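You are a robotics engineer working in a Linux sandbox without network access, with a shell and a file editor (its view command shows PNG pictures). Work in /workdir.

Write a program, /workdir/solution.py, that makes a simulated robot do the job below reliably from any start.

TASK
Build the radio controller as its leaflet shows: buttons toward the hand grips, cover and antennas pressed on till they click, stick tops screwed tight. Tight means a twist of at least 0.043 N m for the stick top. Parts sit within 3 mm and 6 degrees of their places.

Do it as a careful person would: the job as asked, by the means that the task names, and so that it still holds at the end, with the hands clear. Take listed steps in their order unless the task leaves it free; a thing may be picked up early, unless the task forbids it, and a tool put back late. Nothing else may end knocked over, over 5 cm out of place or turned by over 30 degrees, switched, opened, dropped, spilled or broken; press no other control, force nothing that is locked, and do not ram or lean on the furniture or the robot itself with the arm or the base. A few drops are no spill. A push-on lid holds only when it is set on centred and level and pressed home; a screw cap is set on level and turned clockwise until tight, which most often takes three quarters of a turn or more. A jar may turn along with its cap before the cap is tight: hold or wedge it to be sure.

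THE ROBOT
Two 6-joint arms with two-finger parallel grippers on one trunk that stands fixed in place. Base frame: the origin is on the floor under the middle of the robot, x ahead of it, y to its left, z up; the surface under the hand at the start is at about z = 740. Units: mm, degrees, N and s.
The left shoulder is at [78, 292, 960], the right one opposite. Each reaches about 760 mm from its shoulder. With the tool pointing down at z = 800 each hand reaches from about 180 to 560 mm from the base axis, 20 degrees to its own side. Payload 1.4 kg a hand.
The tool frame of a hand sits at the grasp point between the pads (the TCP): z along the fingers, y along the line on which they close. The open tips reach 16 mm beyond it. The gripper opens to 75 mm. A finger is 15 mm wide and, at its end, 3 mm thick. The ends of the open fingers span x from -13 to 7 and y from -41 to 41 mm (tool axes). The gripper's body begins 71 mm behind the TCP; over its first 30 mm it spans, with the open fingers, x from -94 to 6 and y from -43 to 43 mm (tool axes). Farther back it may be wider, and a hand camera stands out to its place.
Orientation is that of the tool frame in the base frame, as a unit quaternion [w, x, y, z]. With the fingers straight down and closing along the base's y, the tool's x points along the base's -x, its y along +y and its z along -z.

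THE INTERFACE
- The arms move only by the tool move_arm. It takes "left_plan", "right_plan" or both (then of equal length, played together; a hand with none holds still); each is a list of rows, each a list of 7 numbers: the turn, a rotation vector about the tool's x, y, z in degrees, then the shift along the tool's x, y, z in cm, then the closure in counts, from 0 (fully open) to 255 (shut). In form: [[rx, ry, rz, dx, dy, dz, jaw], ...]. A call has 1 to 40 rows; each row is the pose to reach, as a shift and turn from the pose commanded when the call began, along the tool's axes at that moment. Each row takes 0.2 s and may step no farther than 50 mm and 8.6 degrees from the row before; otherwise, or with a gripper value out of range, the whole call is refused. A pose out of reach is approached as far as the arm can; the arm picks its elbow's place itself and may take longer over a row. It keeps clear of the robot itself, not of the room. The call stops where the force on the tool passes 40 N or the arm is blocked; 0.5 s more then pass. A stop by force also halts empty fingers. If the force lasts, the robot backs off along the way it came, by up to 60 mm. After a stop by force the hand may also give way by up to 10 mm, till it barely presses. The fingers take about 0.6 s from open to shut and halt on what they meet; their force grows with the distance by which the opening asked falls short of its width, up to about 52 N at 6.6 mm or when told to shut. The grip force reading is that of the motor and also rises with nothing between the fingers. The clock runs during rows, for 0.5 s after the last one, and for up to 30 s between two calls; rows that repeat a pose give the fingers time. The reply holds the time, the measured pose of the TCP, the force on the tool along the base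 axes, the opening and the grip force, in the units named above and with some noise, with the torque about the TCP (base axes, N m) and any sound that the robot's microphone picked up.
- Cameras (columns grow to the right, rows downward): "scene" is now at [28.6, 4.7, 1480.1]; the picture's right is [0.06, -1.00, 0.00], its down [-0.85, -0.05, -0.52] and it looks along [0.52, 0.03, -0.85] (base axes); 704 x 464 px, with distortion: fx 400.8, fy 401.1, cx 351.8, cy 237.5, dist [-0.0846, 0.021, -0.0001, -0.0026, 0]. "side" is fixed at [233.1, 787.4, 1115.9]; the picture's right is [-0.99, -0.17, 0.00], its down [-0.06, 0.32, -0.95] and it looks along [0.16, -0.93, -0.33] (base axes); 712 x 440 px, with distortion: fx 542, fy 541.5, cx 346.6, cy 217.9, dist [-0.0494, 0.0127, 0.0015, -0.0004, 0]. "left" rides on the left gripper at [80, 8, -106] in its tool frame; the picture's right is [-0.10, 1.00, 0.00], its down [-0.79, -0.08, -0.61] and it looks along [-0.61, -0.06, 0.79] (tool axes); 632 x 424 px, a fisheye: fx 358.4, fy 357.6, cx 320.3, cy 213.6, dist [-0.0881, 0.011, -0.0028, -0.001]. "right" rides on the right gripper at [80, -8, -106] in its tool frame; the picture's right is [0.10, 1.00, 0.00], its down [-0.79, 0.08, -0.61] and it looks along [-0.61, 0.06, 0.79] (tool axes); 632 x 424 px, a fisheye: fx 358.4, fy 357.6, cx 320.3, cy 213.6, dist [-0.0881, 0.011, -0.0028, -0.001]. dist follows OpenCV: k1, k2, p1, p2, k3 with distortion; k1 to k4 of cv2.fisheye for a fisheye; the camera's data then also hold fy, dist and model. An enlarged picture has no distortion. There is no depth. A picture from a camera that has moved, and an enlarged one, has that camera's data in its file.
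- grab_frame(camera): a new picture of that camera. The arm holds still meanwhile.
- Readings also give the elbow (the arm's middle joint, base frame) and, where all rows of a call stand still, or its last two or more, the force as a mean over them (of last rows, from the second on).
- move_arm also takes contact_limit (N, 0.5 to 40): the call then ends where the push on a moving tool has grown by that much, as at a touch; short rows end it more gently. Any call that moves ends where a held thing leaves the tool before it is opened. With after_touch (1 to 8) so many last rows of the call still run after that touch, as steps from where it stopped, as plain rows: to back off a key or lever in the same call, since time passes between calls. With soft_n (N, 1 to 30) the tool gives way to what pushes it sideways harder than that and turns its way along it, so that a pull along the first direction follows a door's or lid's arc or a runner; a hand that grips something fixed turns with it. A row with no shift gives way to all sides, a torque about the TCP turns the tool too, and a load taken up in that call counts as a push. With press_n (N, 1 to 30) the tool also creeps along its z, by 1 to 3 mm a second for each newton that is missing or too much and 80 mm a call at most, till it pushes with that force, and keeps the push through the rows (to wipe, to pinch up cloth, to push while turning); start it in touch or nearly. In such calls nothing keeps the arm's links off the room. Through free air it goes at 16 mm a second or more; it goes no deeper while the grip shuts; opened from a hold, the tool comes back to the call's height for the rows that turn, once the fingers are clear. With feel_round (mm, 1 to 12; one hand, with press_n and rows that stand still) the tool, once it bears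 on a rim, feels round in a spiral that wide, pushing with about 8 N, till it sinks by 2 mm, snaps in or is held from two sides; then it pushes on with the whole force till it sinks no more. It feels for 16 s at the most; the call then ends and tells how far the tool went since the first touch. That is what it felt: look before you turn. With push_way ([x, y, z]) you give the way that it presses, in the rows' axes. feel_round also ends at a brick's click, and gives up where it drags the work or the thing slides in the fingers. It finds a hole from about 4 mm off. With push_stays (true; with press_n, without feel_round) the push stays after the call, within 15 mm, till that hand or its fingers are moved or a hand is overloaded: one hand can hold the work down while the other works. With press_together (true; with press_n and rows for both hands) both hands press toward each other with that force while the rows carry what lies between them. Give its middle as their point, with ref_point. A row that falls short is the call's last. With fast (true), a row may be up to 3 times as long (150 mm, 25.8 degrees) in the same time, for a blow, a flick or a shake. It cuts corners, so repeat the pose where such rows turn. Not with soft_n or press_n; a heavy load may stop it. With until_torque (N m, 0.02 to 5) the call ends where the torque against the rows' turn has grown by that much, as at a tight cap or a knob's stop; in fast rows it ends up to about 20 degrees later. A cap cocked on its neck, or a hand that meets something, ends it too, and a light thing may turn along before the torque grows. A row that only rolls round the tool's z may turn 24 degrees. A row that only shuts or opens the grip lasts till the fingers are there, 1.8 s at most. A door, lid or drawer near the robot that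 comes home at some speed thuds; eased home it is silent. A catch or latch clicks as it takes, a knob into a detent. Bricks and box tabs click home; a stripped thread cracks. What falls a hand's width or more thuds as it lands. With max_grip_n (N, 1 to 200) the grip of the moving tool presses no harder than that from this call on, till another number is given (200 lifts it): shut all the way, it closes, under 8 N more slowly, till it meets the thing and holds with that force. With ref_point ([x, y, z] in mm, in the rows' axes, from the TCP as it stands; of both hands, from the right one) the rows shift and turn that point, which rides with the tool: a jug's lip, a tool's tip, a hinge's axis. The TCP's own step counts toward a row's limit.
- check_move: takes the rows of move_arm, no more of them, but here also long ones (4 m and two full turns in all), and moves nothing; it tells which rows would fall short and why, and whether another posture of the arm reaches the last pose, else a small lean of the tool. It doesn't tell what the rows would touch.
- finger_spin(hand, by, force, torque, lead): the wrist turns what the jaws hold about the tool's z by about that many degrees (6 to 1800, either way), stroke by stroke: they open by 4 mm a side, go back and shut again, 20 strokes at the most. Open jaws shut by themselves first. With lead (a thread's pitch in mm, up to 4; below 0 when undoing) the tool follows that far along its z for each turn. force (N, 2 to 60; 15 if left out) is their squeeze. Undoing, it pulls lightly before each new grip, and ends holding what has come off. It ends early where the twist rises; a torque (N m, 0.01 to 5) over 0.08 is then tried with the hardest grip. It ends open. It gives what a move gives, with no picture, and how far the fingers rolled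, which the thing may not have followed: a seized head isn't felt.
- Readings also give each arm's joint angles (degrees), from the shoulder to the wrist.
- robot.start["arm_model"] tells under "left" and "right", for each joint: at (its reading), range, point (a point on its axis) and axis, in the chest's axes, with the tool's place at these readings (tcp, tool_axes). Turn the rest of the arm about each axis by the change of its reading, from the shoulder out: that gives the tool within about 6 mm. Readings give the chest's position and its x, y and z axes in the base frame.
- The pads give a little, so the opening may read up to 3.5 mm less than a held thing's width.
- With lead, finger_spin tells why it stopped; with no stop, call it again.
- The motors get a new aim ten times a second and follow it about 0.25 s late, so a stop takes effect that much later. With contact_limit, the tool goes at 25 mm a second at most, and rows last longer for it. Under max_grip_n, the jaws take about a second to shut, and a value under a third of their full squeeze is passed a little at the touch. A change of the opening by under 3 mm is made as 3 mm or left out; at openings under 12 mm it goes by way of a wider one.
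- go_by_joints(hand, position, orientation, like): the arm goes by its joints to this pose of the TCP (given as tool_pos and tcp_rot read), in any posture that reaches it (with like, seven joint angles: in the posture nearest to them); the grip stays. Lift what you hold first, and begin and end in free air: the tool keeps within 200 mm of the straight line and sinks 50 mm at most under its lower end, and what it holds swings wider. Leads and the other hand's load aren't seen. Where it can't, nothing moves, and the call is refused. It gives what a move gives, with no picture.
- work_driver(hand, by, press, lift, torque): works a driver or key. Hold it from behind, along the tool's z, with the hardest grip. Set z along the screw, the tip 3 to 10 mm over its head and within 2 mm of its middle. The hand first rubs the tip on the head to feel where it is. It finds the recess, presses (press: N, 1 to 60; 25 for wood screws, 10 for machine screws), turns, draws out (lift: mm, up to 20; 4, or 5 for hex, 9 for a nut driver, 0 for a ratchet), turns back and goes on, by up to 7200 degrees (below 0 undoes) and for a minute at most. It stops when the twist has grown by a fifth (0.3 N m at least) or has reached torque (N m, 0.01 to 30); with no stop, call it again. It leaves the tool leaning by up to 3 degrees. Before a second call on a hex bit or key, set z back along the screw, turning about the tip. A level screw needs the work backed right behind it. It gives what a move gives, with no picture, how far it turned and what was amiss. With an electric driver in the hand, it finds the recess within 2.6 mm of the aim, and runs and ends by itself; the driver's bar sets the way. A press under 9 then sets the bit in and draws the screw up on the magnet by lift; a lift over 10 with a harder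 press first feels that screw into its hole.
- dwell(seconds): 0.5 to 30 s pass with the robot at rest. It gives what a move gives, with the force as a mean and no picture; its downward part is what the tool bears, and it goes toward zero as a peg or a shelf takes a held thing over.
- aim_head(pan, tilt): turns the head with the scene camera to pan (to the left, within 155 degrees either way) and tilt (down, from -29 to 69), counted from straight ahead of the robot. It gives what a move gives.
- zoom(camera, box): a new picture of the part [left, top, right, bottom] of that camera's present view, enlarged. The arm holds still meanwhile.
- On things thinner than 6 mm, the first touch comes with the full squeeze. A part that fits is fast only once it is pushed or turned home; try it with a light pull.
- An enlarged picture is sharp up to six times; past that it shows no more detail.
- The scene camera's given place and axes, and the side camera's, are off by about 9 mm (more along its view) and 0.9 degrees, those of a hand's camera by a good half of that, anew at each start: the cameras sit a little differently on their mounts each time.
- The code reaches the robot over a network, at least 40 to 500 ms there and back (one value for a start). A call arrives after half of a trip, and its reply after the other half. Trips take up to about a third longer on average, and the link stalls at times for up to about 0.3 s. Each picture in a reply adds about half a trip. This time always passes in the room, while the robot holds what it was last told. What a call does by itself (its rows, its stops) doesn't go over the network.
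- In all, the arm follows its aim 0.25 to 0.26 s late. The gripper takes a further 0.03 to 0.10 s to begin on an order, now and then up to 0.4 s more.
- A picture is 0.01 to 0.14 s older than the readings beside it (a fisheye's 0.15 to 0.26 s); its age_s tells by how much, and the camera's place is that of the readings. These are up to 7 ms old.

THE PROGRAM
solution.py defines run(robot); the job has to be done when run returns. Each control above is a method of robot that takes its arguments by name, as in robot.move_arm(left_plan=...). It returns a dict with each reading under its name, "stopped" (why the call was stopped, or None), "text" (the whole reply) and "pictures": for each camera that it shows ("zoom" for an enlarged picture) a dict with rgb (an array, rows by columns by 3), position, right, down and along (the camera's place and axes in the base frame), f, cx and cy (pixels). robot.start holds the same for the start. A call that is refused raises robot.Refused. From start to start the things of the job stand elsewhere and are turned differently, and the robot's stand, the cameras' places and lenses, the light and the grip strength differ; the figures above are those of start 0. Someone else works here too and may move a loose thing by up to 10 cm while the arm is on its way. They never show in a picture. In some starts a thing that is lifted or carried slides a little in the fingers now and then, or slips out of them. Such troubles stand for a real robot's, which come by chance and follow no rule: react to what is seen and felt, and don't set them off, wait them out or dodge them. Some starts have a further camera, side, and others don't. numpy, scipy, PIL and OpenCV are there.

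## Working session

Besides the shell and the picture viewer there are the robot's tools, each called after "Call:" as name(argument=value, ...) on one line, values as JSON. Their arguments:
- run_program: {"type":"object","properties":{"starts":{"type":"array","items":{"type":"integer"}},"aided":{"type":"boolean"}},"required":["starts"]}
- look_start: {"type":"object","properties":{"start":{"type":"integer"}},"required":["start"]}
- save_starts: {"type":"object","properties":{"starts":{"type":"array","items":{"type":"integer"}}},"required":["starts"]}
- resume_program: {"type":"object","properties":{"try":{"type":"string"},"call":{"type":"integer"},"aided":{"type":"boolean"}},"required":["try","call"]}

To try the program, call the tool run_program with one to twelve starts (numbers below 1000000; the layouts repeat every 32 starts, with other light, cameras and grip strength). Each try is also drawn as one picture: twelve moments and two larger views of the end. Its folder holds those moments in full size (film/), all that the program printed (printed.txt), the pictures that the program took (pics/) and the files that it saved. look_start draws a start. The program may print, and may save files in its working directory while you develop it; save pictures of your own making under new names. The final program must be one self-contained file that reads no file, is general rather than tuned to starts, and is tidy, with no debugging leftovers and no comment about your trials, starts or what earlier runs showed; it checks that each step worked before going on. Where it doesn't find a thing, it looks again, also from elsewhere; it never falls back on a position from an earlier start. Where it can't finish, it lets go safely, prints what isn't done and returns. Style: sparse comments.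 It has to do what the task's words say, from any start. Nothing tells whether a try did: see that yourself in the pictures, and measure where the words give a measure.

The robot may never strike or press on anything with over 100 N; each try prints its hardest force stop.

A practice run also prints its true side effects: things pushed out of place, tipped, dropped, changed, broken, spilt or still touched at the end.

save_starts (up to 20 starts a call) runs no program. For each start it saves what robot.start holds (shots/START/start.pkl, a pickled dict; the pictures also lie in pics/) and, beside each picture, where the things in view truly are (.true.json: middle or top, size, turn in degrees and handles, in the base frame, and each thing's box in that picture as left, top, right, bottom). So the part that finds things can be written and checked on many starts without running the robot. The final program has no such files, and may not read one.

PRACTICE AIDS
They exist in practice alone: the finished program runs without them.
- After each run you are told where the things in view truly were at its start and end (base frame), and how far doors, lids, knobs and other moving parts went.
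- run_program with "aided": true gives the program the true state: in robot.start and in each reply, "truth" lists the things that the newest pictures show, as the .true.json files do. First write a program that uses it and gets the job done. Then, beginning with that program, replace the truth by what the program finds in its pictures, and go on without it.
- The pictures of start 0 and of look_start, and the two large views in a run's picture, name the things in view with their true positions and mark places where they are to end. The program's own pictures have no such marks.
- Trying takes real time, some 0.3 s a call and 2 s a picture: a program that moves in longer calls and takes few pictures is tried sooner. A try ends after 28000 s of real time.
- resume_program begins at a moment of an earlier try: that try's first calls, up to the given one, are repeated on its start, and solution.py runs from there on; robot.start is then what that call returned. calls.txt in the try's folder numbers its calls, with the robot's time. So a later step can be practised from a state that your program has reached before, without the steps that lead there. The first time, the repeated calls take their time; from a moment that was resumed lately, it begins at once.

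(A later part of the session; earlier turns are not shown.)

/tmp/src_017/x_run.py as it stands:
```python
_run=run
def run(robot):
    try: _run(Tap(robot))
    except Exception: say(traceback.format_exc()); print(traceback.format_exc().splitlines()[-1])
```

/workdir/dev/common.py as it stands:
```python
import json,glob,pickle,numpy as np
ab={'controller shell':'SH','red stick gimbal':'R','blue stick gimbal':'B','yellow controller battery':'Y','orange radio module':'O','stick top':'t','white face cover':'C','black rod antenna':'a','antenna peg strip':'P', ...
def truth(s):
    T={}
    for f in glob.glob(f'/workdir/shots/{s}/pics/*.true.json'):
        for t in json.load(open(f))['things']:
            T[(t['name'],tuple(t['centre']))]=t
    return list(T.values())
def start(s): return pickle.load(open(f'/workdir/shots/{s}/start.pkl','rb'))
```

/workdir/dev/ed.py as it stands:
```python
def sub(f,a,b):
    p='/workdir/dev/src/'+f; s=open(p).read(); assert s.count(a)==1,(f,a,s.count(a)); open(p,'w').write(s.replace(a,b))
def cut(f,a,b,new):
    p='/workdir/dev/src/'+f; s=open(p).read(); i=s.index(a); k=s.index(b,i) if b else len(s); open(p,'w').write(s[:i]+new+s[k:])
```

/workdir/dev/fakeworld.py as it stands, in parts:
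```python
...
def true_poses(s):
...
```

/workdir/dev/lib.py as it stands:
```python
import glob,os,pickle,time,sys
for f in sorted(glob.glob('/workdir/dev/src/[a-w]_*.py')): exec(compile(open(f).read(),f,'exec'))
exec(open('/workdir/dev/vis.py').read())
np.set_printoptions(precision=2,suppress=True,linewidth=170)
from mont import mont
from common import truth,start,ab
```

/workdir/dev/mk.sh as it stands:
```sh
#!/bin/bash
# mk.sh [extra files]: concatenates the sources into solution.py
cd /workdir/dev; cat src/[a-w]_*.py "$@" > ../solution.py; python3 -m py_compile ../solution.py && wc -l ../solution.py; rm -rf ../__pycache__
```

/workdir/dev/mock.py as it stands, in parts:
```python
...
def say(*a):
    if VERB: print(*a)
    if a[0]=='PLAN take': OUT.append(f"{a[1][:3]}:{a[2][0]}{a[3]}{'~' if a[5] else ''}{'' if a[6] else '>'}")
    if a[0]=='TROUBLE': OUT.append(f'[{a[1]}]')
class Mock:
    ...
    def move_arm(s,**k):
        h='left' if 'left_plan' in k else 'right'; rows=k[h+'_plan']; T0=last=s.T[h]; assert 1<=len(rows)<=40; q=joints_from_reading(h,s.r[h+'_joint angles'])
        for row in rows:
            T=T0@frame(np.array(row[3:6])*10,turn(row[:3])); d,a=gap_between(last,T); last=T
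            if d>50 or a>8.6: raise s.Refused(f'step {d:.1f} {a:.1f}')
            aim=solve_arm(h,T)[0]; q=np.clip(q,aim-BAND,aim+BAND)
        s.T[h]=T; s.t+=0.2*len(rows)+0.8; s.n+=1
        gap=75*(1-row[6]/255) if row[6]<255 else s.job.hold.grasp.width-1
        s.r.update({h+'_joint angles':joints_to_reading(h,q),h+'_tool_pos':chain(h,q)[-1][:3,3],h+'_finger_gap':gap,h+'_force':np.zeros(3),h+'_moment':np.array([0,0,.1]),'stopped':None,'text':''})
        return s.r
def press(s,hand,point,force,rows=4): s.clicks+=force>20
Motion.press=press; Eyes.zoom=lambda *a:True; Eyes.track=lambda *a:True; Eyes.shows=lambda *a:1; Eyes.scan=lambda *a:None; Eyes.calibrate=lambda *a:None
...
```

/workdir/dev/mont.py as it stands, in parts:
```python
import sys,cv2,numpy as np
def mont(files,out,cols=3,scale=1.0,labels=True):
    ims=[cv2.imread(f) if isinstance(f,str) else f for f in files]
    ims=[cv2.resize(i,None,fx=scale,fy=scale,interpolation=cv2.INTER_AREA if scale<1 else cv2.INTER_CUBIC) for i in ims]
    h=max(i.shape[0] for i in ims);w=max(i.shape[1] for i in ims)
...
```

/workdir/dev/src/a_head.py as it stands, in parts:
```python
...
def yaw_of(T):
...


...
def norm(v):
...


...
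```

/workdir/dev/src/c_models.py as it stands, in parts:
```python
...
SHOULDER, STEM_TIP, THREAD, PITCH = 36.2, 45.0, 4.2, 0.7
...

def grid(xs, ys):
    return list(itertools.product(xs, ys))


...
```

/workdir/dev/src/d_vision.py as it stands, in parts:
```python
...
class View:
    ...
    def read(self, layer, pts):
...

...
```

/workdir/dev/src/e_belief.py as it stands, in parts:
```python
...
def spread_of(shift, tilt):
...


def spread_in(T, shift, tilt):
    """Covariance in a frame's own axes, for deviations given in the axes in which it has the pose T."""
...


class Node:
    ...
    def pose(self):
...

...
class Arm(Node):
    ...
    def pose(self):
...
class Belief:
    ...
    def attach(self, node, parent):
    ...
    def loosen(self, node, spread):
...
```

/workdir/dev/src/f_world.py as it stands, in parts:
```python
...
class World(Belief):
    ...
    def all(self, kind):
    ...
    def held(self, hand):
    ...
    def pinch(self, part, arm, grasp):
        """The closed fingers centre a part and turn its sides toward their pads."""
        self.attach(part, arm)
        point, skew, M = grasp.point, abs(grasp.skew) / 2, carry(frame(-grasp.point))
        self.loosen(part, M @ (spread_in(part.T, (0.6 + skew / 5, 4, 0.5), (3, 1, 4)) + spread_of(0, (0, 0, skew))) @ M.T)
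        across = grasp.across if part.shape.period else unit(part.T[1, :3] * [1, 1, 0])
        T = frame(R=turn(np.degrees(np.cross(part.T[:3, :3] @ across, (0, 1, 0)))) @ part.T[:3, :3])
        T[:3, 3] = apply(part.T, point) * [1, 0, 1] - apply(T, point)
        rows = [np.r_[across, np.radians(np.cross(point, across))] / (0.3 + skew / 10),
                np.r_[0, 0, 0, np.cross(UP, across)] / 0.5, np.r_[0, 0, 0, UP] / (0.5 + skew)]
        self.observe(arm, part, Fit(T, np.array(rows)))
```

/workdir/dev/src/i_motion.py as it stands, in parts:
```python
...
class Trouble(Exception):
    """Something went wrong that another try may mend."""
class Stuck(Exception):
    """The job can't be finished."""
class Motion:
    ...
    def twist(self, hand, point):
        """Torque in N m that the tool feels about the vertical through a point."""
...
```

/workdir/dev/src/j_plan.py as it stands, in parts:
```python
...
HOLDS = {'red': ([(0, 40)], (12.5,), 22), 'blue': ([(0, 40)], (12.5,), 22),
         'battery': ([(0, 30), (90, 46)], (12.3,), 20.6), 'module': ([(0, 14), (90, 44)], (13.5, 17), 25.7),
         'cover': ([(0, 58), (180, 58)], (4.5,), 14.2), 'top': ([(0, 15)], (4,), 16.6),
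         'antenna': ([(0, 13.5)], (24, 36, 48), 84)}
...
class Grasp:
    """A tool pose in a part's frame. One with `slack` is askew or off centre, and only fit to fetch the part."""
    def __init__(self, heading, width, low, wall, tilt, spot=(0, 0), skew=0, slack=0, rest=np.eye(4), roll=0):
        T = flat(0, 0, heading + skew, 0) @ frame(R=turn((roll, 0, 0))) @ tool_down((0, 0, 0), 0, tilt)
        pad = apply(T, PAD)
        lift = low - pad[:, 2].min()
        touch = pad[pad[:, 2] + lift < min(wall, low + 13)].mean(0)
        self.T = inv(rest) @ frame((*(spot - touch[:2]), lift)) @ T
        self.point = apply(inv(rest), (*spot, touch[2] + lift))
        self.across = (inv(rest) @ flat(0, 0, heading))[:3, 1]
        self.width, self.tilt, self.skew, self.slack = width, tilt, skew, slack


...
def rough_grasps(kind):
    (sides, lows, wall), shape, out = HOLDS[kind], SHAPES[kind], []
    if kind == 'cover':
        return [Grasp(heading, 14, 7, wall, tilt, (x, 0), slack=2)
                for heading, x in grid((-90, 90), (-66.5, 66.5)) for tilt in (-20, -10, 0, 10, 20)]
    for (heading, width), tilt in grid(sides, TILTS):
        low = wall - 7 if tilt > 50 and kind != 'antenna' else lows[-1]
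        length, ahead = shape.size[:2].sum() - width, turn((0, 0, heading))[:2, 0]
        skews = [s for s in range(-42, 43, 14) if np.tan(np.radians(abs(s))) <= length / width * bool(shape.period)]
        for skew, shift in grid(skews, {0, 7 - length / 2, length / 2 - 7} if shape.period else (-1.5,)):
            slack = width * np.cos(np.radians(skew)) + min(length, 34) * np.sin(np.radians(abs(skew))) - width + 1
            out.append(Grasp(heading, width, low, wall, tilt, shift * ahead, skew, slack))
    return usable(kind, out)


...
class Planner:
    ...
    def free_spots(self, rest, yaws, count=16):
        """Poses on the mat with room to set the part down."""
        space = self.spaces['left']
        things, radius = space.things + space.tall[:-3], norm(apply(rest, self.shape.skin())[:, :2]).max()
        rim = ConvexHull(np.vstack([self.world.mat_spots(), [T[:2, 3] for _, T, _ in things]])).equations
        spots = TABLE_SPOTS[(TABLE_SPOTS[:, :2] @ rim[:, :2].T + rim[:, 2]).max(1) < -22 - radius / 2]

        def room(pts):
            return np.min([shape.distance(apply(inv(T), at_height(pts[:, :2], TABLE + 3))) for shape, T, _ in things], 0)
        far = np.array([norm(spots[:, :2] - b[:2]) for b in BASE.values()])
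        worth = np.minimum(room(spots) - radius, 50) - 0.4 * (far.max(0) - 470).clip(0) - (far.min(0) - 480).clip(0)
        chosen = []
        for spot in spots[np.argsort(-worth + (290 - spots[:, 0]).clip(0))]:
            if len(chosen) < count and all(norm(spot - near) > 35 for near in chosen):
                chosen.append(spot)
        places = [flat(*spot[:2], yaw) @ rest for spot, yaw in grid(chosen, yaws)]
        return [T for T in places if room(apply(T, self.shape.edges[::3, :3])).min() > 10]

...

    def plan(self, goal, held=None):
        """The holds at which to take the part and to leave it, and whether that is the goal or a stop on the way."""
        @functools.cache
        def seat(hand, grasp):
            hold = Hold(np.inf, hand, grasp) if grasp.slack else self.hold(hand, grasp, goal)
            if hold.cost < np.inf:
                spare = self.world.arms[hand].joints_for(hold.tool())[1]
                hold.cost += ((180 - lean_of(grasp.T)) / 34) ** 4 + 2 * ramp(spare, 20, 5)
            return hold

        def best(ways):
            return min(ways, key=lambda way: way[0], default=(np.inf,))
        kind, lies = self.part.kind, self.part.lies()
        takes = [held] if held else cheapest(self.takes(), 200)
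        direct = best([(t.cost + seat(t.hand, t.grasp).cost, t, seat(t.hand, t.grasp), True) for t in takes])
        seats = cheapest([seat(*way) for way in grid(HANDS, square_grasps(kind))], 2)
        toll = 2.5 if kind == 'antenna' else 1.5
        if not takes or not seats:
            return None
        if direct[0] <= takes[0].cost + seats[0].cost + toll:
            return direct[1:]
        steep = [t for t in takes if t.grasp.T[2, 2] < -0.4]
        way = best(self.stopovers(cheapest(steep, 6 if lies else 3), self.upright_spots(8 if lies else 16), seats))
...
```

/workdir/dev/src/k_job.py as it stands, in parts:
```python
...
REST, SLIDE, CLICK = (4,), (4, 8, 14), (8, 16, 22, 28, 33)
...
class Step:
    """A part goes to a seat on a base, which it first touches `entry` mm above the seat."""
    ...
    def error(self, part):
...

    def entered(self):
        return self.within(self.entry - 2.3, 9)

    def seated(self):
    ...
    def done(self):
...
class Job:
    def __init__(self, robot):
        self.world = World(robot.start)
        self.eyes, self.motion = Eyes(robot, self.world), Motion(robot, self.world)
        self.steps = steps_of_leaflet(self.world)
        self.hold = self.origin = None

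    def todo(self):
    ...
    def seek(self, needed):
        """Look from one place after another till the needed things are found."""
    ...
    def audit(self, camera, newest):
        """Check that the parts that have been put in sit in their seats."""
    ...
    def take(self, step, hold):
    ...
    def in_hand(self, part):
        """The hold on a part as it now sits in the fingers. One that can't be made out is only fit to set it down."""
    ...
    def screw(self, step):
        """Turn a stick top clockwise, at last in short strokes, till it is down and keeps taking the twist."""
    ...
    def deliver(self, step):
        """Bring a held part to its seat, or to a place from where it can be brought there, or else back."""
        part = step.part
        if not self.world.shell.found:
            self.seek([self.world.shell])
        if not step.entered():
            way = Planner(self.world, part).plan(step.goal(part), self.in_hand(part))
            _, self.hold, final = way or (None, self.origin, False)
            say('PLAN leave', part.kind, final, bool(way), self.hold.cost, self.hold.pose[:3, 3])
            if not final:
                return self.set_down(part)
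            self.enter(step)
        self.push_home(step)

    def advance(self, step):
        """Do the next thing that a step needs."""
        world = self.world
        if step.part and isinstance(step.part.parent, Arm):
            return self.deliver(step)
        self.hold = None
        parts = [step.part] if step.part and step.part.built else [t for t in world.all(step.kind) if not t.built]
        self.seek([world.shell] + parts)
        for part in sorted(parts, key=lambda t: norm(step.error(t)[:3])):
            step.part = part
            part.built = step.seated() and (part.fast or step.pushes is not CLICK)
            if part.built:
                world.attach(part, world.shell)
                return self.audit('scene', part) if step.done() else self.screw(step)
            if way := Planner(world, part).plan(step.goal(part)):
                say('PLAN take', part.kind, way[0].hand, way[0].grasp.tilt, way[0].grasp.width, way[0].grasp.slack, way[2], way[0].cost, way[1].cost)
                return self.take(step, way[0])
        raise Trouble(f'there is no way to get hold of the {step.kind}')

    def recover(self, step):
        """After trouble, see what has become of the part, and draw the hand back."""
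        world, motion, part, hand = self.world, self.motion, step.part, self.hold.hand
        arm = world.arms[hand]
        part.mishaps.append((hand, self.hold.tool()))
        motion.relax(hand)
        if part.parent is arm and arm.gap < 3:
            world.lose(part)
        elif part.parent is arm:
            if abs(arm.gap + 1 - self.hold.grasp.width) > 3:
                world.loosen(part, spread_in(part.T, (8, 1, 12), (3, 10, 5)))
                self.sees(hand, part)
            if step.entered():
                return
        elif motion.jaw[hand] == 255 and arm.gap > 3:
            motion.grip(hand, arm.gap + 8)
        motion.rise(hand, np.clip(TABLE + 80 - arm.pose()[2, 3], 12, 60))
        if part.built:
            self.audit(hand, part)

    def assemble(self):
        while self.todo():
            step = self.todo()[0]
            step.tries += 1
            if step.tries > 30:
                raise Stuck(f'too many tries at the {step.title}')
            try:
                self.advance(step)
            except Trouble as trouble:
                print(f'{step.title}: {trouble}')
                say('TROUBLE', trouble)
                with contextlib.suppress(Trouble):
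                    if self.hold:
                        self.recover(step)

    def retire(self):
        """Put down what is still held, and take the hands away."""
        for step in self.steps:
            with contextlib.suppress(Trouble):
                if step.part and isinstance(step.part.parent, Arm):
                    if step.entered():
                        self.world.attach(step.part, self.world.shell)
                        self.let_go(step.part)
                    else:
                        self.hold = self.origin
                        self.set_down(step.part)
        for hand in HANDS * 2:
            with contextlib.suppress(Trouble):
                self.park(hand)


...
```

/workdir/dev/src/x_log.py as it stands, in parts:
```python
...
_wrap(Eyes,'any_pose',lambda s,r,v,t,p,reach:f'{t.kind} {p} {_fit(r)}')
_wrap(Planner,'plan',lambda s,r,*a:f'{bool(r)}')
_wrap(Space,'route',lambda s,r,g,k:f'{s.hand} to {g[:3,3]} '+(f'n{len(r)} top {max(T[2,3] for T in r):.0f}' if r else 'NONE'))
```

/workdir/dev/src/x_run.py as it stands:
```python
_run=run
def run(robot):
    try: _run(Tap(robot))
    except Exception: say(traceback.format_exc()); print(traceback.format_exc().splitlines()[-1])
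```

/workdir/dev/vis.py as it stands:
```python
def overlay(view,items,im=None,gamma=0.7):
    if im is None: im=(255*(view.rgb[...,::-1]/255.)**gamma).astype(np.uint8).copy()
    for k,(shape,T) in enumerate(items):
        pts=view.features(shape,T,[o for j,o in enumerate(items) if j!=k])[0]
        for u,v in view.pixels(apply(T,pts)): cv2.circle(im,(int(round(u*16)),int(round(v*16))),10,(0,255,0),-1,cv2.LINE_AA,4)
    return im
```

```bash
cd /workdir/dev; cp -r src /tmp/src_bak_1150; python3 - <<'E'
from ed import *
sub('j_plan.py',"""        for skew, shift in grid(skews, {0, 7 - length / 2, length / 2 - 7} if shape.period else (-1.5,)):
            slack = width * np.cos(np.radians(skew)) + min(length, 34) * np.sin(np.radians(abs(skew))) - width + 1
            out.append(Grasp(heading, width, low, wall, tilt, shift * ahead, skew, slack))
""","""        shifts = {0, 7 - length / 2, length / 2 - 7} if shape.period else (-1.5,)
        for skew, shift, roll in grid(skews, shifts, (0, -25, 25, -35, 35) if kind == 'top' and tilt > 52 else (0,)):
            slack = width * np.cos(np.radians(skew)) + min(length, 34) * np.sin(np.radians(abs(skew))) - width + 1
            out.append(Grasp(heading, width, low, wall, tilt, shift * ahead, skew, slack + abs(roll) / 7, roll=roll))
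""")
sub('j_plan.py',"""        worth = np.minimum(room(spots) - radius, 50) - 0.4 * (far.max(0) - 470).clip(0) - (far.min(0) - 480).clip(0)
""","""        plenty = 130 if self.part.kind == 'antenna' else 50
        worth = np.minimum(room(spots) - radius, plenty) - 0.4 * (far.max(0) - 470).clip(0) - (far.min(0) - 480).clip(0)
""")
sub('j_plan.py',"def plan(self, goal, held=None):","def plan(self, goal, held=None, due=True):")
sub('j_plan.py',"seat(t.hand, t.grasp), True) for t in takes])","seat(t.hand, t.grasp), True) for t in takes if due])")
sub('k_job.py',"""    def entered(self):
""","""    def held(self):
        return self.part is not None and isinstance(self.part.parent, Arm)

    def entered(self):
""")
sub('k_job.py',"self.hold = self.origin = None\n","self.step = self.hold = self.origin = None\n")
sub('k_job.py',"self.in_hand(part))\n","self.in_hand(part), step is self.todo()[0])\n")
cut('k_job.py',"    def advance(self, step):","    def recover(self, step):",'''    def make_room(self, step):
        """Pick up, to set it aside, a part of a later step that keeps the hands from this one."""
        world, part, goal = self.world, step.part, step.goal(step.part)

        def distance(thing):
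            return min(norm((thing.pose() - T)[:2, 3]) for T in (part.pose(), goal))
        near = sorted((t for t in world.things if t.kind in HOLDS.keys() - {step.kind} and t.found and not t.built
                       and distance(t) < 200), key=distance)
        for group in [[t] for t in near] + [near] * (len(near) > 1):
            for thing in group if Planner(world, part, group).plan(goal) else ():
                later = next(s for s in self.todo() if s.kind == thing.kind)
                if way := Planner(world, thing).plan(later.goal(thing), due=False):
                    say('PLAN take', thing.kind, way[0].hand, way[0].grasp.tilt, way[0].grasp.width, way[0].grasp.slack, way[2], way[0].cost, way[1].cost)
                    self.step, later.part = later, thing
                    return self.take(later, way[0])
        step.tries += 9
        with contextlib.suppress(Stuck):
            self.seek(world.things)
        raise Trouble(f'there is no way to get hold of the {step.kind}')

    def advance(self, step):
        """Do the next thing that a step needs."""
        world = self.world
        if step.held():
            return self.deliver(step)
        self.hold = None
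        parts = [step.part] if step.part and step.part.built else [t for t in world.all(step.kind) if not t.built]
        self.seek([world.shell] + parts)
        for part in sorted(parts, key=lambda t: norm(step.error(t)[:3])):
            step.part = part
            part.built = step.seated() and (part.fast or step.pushes is not CLICK)
            if part.built:
                world.attach(part, world.shell)
                return self.audit('scene', part) if step.done() else self.screw(step)
            if way := Planner(world, part).plan(step.goal(part)):
                say('PLAN take', part.kind, way[0].hand, way[0].grasp.tilt, way[0].grasp.width, way[0].grasp.slack, way[2], way[0].cost, way[1].cost)
                return self.take(step, way[0])
        self.make_room(step)

''')
cut('k_job.py',"    def assemble(self):","    def retire(self):",'''    def assemble(self):
        while todo := self.todo():
            self.step = max(todo, key=Step.held)
            self.step.tries += 1
            if self.step.tries > 30:
                raise Stuck(f'too many tries at the {self.step.title}')
            try:
                self.advance(self.step)
            except Trouble as trouble:
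                print(f'{self.step.title}: {trouble}')
                say('TROUBLE', trouble)
                with contextlib.suppress(Trouble):
                    if self.hold:
                        self.recover(self.step)

''')
sub('k_job.py',"                if step.part and isinstance(step.part.parent, Arm):\n","                if step.held():\n")
E
grep -n "def grid" -A4 src/b_shapes.py; grep -n "def antenna_shape" -A22 src/c_models.py; grep -n "def strip_shape" -A14 src/c_models.py
sed -i "s/_wrap(Planner,'plan',lambda s,r,\*a:/_wrap(Planner,'plan',lambda s,r,*a,**k:/" src/x_log.py
python3 - <<'E'
s=open('/workdir/dev/mock.py').read()
s=s.replace("np.array([0,0,.1])","np.array([0,0,s.twist()])").replace("def press(s,hand","""def _tw(s):
    st=s.job.step
    return .15 if st and st.kind=='top' and st.part and st.error(st.part)[2]+THREAD<0.5 else .02
Mock.twist=_tw
def press(s,hand""",1)
open('/workdir/dev/mock.py','w').write(s)
E
export OMP_NUM_THREADS=1; (python3 mock.py 20 13 > /tmp/m1.txt 2>&1 &) ; python3 mock.py 28 0 > /tmp/m2.txt 2>&1; sleep 5; cat /tmp/m1.txt /tmp/m2.txt
```

```text
105:def antenna_shape():
106-    s = Shape((14, 14, 84), 0, 1.5)
107-    lathe(s, [(6.9, 0, 0, 1), (6.9, 11.7, 0, 1), (6.45, 12, 0, 0), (6.45, 39, 0, 1), (4.45, 81.9, 0, 1), (3, 84, 0, 1)])
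108-    s.loft([(circle(6.6), 16.1, 1, 1), (circle(6.6), 19.3, 1, 1)])
109-    for z in (6, 28, 45, 65):
110-        s.paint('black', circle(7.6 - max(z - 30, 0) * 0.05, n=6), z, wall=True)
111-    s.paint('orange', circle(7, n=8), 17.7, wall=True)
112-    return s
113-
114-
115-def strip_shape():
116-    s = block_shape((100, 44, 17), 7.8, 1.2, 'any', 180, foot=0.4)
117-    s.paint('any', grid((-44, -12, 0, 12, 44), (-16, 0, 16)), 7.8)
118-    return s
119-
120-
121-def leaflet_shape():
122-    s = Shape((420, 390, 265), 360, 8.0)
123-    page = frame(R=turn((62, 0, 0)))
124-    lines = [((-210, h), (210, h)) for h in (0, 95, 181, 297)] + [((x, 0), (x, 297)) for x in (-210, 210)]
125-    for a, b in lines + [((0, 8), (0, 267))]:
126-        s.edge(apply(page, (*a, 0)), apply(page, (*b, 0)), page[:3, 2], page[:3, 2])
127-    s.solid(oblong(420, 195, 0, 0, 99), 0, 265, oblong(420, 52, 0, 0, 169))
115:def strip_shape():
116-    s = block_shape((100, 44, 17), 7.8, 1.2, 'any', 180, foot=0.4)
117-    s.paint('any', grid((-44, -12, 0, 12, 44), (-16, 0, 16)), 7.8)
118-    return s
119-
120-
121-def leaflet_shape():
122-    s = Shape((420, 390, 265), 360, 8.0)
123-    page = frame(R=turn((62, 0, 0)))
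124-    lines = [((-210, h), (210, h)) for h in (0, 95, 181, 297)] + [((x, 0), (x, 297)) for x in (-210, 210)]
125-    for a, b in lines + [((0, 8), (0, 267))]:
126-        s.edge(apply(page, (*a, 0)), apply(page, (*b, 0)), page[:3, 2], page[:3, 2])
127-    s.solid(oblong(420, 195, 0, 0, 99), 0, 265, oblong(420, 52, 0, 0, 169))
128-    sheet = grid(np.linspace(-195, 195, 7), (14, 90, 180)) + grid((-195, 195), (40, 65, 120, 150, 220, 280))
129-    s.spots['white'] = np.c_[apply(page, at_height(sheet, 0)), np.tile(page[:3, 2], (len(sheet), 1))]
Traceback (most recent call last):
  File "/workdir/dev/mock.py", line 44, in <module>
    r,j,w=make(s); print(s,go(r,j),flush=True)
                           ~~^^^^^
  File "/workdir/dev/mock.py", line 37, in go
    try: j.survey(); j.assemble()
                     ~~~~~~~~~~^^
  File "/workdir/dev/src/k_job.py", line 423, in assemble
    self.advance(self.step)
    ~~~~~~~~~~~~^^^^^^^^^^^
  File "/workdir/dev/src/k_job.py", line 391, in advance
    if way := Planner(world, part).plan(step.goal(part)):
              ~~~~~~~~~~~~~~~~~~~~~~~~~^^^^^^^^^^^^^^^^^
  File "/workdir/dev/src/j_plan.py", line 190, in plan
    takes = [held] if held else cheapest(self.takes(), 200)
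                                         ~~~~~~~~~~^^
  File "/workdir/dev/src/j_plan.py", line 175, in takes
    return takes + (self.holds(rough_grasps(kind), pose) if min(h.cost for h in takes) > 4 else [])
                               ~~~~~~~~~~~~^^^^^^
  File "/workdir/dev/src/j_plan.py", line 60, in rough_grasps
    for skew, shift, roll in grid(skews, shifts, (0, -25, 25, -35, 35) if kind == 'top' and tilt > 52 else (0,)):
                             ~~~~^^^^^^^^^^^^^^^^^^^^^^^^^^^^^^^^^^^^^^^^^^^^^^^^^^^^^^^^^^^^^^^^^^^^^^^^^^^^^^^
TypeError: grid() takes 2 positional arguments but 3 were given
Traceback (most recent call last):
  File "/workdir/dev/mock.py", line 44, in <module>
    r,j,w=make(s); print(s,go(r,j),flush=True)
                           ~~^^^^^
  File "/workdir/dev/mock.py", line 37, in go
    try: j.survey(); j.assemble()
                     ~~~~~~~~~~^^
  File "/workdir/dev/src/k_job.py", line 423, in assemble
    self.advance(self.step)
    ~~~~~~~~~~~~^^^^^^^^^^^
  File "/workdir/dev/src/k_job.py", line 391, in advance
    if way := Planner(world, part).plan(step.goal(part)):
              ~~~~~~~~~~~~~~~~~~~~~~~~~^^^^^^^^^^^^^^^^^
  File "/workdir/dev/src/j_plan.py", line 190, in plan
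    takes = [held] if held else cheapest(self.takes(), 200)
                                         ~~~~~~~~~~^^
  File "/workdir/dev/src/j_plan.py", line 175, in takes
    return takes + (self.holds(rough_grasps(kind), pose) if min(h.cost for h in takes) > 4 else [])
                               ~~~~~~~~~~~~^^^^^^
  File "/workdir/dev/src/j_plan.py", line 60, in rough_grasps
    for skew, shift, roll in grid(skews, shifts, (0, -25, 25, -35, 35) if kind == 'top' and tilt > 52 else (0,)):
                             ~~~~^^^^^^^^^^^^^^^^^^^^^^^^^^^^^^^^^^^^^^^^^^^^^^^^^^^^^^^^^^^^^^^^^^^^^^^^^^^^^^^
TypeError: grid() takes 2 positional arguments but 3 were given
```

```bash
cd /workdir/dev; grep -n "def grid" -A3 src/*.py; python3 - <<'E'
import re,glob
for f in glob.glob('/workdir/dev/src/[a-w]_*.py'):
    s=open(f).read()
    if 'def grid(' in s:
        s=re.sub(r"def grid\(.*?\):\n.*?\n","def grid(*axes):\n    return list(itertools.product(*axes))\n",s,count=1); open(f,'w').write(s)
E
grep -n "def grid" -A3 src/*.py
export OMP_NUM_THREADS=1; (python3 mock.py 20 13 > /tmp/m1.txt 2>&1 &) ; python3 mock.py 28 0 > /tmp/m2.txt 2>&1; sleep 5; cat /tmp/m1.txt /tmp/m2.txt
```

```text
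src/c_models.py:12:def grid(xs, ys):
src/c_models.py-13-    return list(itertools.product(xs, ys))
src/c_models.py-14-
src/c_models.py-15-
src/c_models.py:12:def grid(*axes):
src/c_models.py-13-    return list(itertools.product(*axes))
src/c_models.py-14-
src/c_models.py-15-
20 red:l-12 blu:l0 bat:r16 mod:l30 cov:r0 top:r-24 top:r54~> top:r56~> top:l0 ant:r0 ant:r-12 | 817s sim 17s cpu
13 red:r0 blu:r0 bat:r0 mod:r-24> mod:r0 cov:r-10~> cov:r0 top:r54> top:r0 top:r-30 ant:r0 ant:r0 | 793s sim 17s cpu
28 red:l8 blu:r0 ant:r0> bat:r-24~> bat:r0 mod:r0 cov:r-20~> cov:r8 top:r0 top:r-24 ant:r0 ant:r0 | 798s sim 21s cpu
0 red:l-12 blu:l0 bat:r30 mod:r30 cov:l16 top:l0 top:r-12 ant:l36 ant:r41 | 753s sim 11s cpu
```

```bash
cd /workdir/dev; export OMP_NUM_THREADS=1; (V=1 python3 mock.py 20 > /tmp/m1.txt 2>&1 &) ; V=1 python3 mock.py 28 > /tmp/m2.txt 2>&1; sleep 3; grep -A12 "PLAN take top right 54" /tmp/m1.txt; grep "PLAN" /tmp/m2.txt | head -9; python3 - <<'E'
exec(open('lib.py').read()); exec(open('fakeworld.py').read())
for k,T in true_poses(28): print(k,T[:2,3].round(),round(yaw_of(T)))
E
```

```text
PLAN take top right 54 15 4.571428571428571 False 6.7840484252452296 6.250125558854743
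before grip [ 0.  0. -0. -0. -0. -0.]
before grip [ 0.  0. -0. -0. -0. -0.]
held [  6.92  -0.7    3.55 -13.92  -0.13  19.35] 14 4.571428571428571
PLAN leave top False False 0 [721. -22. 740.]
PLAN take top right 56 15 1.0 False 4.281684090105315 3.3130230700383625
before grip [ 0. -0. -0.  0.  0. -0.]
before grip [ 0. -0. -0.  0.  0. -0.]
held [-0.  0. -0.  0. -0.  0.] 14 1.0
PLAN leave top False True 3.3130230700383625 [340. -20. 740.]
PLAN take top left 0 15 0 True 0.07185185185185186 0.07185185185185186
before grip [ 0. -0.  0. -0.  0. -0.]
before grip [ 0. -0.  0. -0.  0. -0.]
PLAN take red left 8 40 0 True 0.15038091023235053 0.9035862664220748
PLAN leave red True True 0.9035862664220748 [354.2  -96.32 744.9 ]
PLAN take blue right 0 40 0 True 0.11666666666666667 0.8668069254557373
PLAN leave blue True True 0.8668069254557373 [ 347.78 -188.1   744.9 ]
PLAN take antenna right 0 13.5 0 False 0.2851851851851852 0.2851851851851852
PLAN leave antenna False True 0.2851851851851852 [300.  20. 740.]
PLAN take battery right -24 46 9.699736155087365 False 3.2854891171367555 2.5411956839547774
PLAN leave battery False True 2.5392584361120085 [380.  80. 740.]
PLAN take battery right 0 46 0 True 0.11144444444444446 0.9347199571397827
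shell [ 351. -142.] -94
red [435.  82.] 160
blue [305.   0.] -27
battery [ 182. -448.] -112
module [ 467. -274.] -68
top [ 204. -401.] -84
top [ 263. -252.] -17
cover [ 215. -115.] -102
antenna [ 255. -325.] -81
antenna [ 263. -378.] -81
strip [ 259. -351.] -81
leaflet [ 546. -112.] -78
```

```bash
cd /workdir/dev; python3 - <<'E'
from ed import *
sub('j_plan.py',"self.width, self.tilt, self.skew, self.slack = width, tilt, skew, slack","self.width, self.tilt, self.skew, self.roll, self.slack = width, tilt, skew, roll, slack")
sub('f_world.py',"""        self.loosen(part, M @ (spread_in(part.T, (0.6 + skew / 5, 4, 0.5), (3, 1, 4)) + spread_of(0, (0, 0, skew))) @ M.T)
""","""        spread = spread_in(part.T, (0.6 + skew / 5, 4, 0.5), (3, 1, 4)) + spread_of(0, (grasp.roll, grasp.roll / 8, skew))
        self.loosen(part, M @ spread @ M.T)
""")
E
export OMP_NUM_THREADS=1; V=1 python3 mock.py 20 > /tmp/m1.txt 2>&1;  grep -A8 "PLAN take top right 54" /tmp/m1.txt
```

```text
PLAN take top right 54 15 4.571428571428571 False 6.7840484252452296 6.250125558854743
before grip [ 0.  0. -0. -0. -0. -0.]
before grip [ 0.  0. -0. -0. -0. -0.]
held [  0.03  -4.31  -0.04 -14.22  -0.02  19.59] 14 4.571428571428571
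PLAN leave top False True 3.0384446852165694 [340. -20. 740.]
PLAN take top left 0 15 0 True 0.07185185185185186 0.07185185185185186
before grip [ 0. -0.  0. -0.  0. -0.]
before grip [ 0. -0.  0. -0.  0. -0.]
held [ 0. -0.  0. -0.  0. -0.] 14 0
```

```bash
cd /workdir/dev; export OMP_NUM_THREADS=1; (python3 mock.py $(seq 1 15) > /tmp/m1.txt 2>&1 &) ; python3 mock.py $(seq 16 31) > /tmp/m2.txt 2>&1; sleep 10; cat /tmp/m1.txt /tmp/m2.txt; ./mk.sh src/x_log.py src/x_run.py
```

```text
1 red:l0 blu:r-12 bat:r0 mod:r0 cov:r-20~> cov:l16 top:l-24 top:r0 ant:r0 ant:r0 | 761s sim 12s cpu
2 red:l-24~> red:l0 blu:l-24 bat:r23 mod:l30 cov:l0 top:l0 top:r0 ant:l0 ant:l23 | 758s sim 12s cpu
3 red:l0 blu:l0 bat:r23 mod:r8 cov:r16 top:r0 top:l0 ant:l0 ant:r-12 | 756s sim 12s cpu
4 red:l-12 blu:l0 bat:l36 mod:r16 cov:l-12 top:l0 top:l23 ant:l-12 ant:l30 | 742s sim 13s cpu
5 red:l0 blu:l8 bat:l0 mod:r36 cov:r23 top:l0 top:r48> top:l0 ant:r30 ant:r30 | 778s sim 15s cpu
6 red:l0 blu:l0 bat:r30 mod:r30 cov:l0 top:l0 top:r45> top:l0 ant:l30 ant:l36 | 760s sim 12s cpu
7 red:l0 blu:l16 bat:r23 mod:r54~> mod:l8 cov:l8 top:r48> top:l0 top:r30 ant:r30 ant:r36 | 836s sim 13s cpu
8 red:r0 blu:r0 bat:r0 mod:r0 cov:r-20~> cov:r0 top:r-12 top:r-24 ant:r0 ant:r0 | 752s sim 8s cpu
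9 red:l0 blu:l0 bat:l-12 mod:l30 cov:r0> cov:l0 top:l36 top:l-12 ant:l0 ant:l-12 | 762s sim 11s cpu
10 red:l0 blu:l0 bat:r23 mod:r30 cov:l0 top:l0 top:r-12 ant:l36 ant:r51> ant:l0 | 784s sim 15s cpu
11 red:l0 blu:l0 bat:l-12 mod:l0 cov:l0 top:l0 top:r30 ant:l30 ant:l41 | 725s sim 12s cpu
12 red:l0 blu:l23 bat:l58~> bat:l0 mod:r0> mod:l0 cov:r30> cov:l8 top:l0 top:l-12 ant:r41 ant:r45 | 895s sim 21s cpu
13 red:r0 blu:r0 bat:r0 mod:r-24> mod:r0 cov:r-10~> cov:r0 top:r54> top:r0 top:r-30 ant:r0 ant:r0 | 793s sim 18s cpu
14 red:l0 blu:r23 bat:l0 mod:r36> mod:l0 cov:l16 top:r-12 top:r23 ant:r30 ant:r30 | 844s sim 12s cpu
15 red:l0 blu:l0 bat:r16 mod:l45> mod:l0 cov:l0 top:l-12 top:r16 ant:l-12 ant:r30 | 773s sim 14s cpu
16 red:l0 blu:l-12 bat:l16 mod:r16 cov:r23 top:l0 top:r-30 ant:l0 ant:r0 | 752s sim 11s cpu
17 red:l0 blu:l-12 bat:r30 mod:l-12 cov:l0 top:l0 top:l0 ant:l-12 ant:l23 | 735s sim 10s cpu
18 red:l-12 blu:l0 bat:l0 mod:r41~> mod:l0 cov:r-12> cov:l0 top:r30 top:r-24 [the right arm has no clear way] top:r36 ant:r30 ant:r-12 | 822s sim 19s cpu
19 red:l-12 blu:l0 bat:r0> bat:l0 mod:l23 cov:r0> cov:l0 top:l51> top:l0 top:r-30> [the right arm has no clear way] top:r-30> top:l0 ant:l-12 ant:l30 | 835s sim 20s cpu
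20 red:l-12 blu:l0 bat:r16 mod:l30 cov:r0 top:r-24 top:r54~> top:l0 ant:r0 ant:r-12 | 799s sim 14s cpu
21 red:l-24 blu:l-12 bat:r30 mod:r0> mod:l0 cov:r0> cov:l0 top:r30 top:r23 ant:l0 ant:l-12 | 813s sim 13s cpu
22 red:l0 blu:l16 bat:r23 mod:r36 cov:r0> cov:l0 top:l-12 top:l41> top:l0 ant:l-12 ant:l23 | 777s sim 14s cpu
23 red:r0 blu:r0 bat:r48> bat:r0 mod:r0 cov:r0 top:r0 top:r0 ant:r0 ant:r0 | 750s sim 11s cpu
24 red:l0 blu:l0 bat:l0 mod:r36 cov:l16 top:l0 top:r30 ant:l30 ant:l45 | 741s sim 14s cpu
25 red:l0 blu:l0 bat:r23 mod:r8 cov:r23 top:l0 top:r0 ant:l23 ant:l30 | 741s sim 12s cpu
26 red:l-12 blu:l51~> blu:l0 bat:r8> bat:l0 mod:l16 cov:l0 top:l0 top:r-24> top:l0 ant:l30 ant:l41 | 813s sim 18s cpu
27 red:l0 blu:l30 bat:r30 mod:l30 cov:l23 top:r30 top:r-12 ant:r51> ant:r60> ant:l23 ant:r30 | 887s sim 15s cpu
28 red:l8 blu:r0 ant:r0> bat:r-24~> bat:r0 mod:r0 cov:r-20~> cov:r8 top:r0 top:r-24 ant:r0 ant:r0 | 798s sim 22s cpu
29 red:l0 blu:l23 bat:r-12 mod:r30 cov:r-12 top:r30 top:r-24 ant:r51> ant:l0 ant:r51> ant:l23 | 885s sim 16s cpu
30 red:l0 blu:l0 bat:r0 mod:r0> mod:l0 cov:r0 top:l0 top:r54> top:l0 ant:l30 ant:r41 | 820s sim 19s cpu
31 red:r0 blu:r0 bat:r0 mod:r-12 cov:r0 top:r-12 top:r0 ant:r0 ant:r0 | 726s sim 10s cpu
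2198 ../solution.py
```

```bash
cd /workdir/dev; python3 - <<'E'
from ed import *
sub('k_job.py',"key=lambda t: norm(step.error(t)[:3])):","key=lambda t: norm(step.error(t)[:3]) * (0.2 if t is step.part else 1)):")
E
export OMP_NUM_THREADS=1; python3 mock.py 27; ./mk.sh src/x_log.py src/x_run.py
```

```text
27 red:l0 blu:l30 bat:r30 mod:l30 cov:l23 top:r30 top:r-12 ant:r51> ant:l23 ant:r60> ant:r30 | 886s sim 14s cpu
2198 ../solution.py
```

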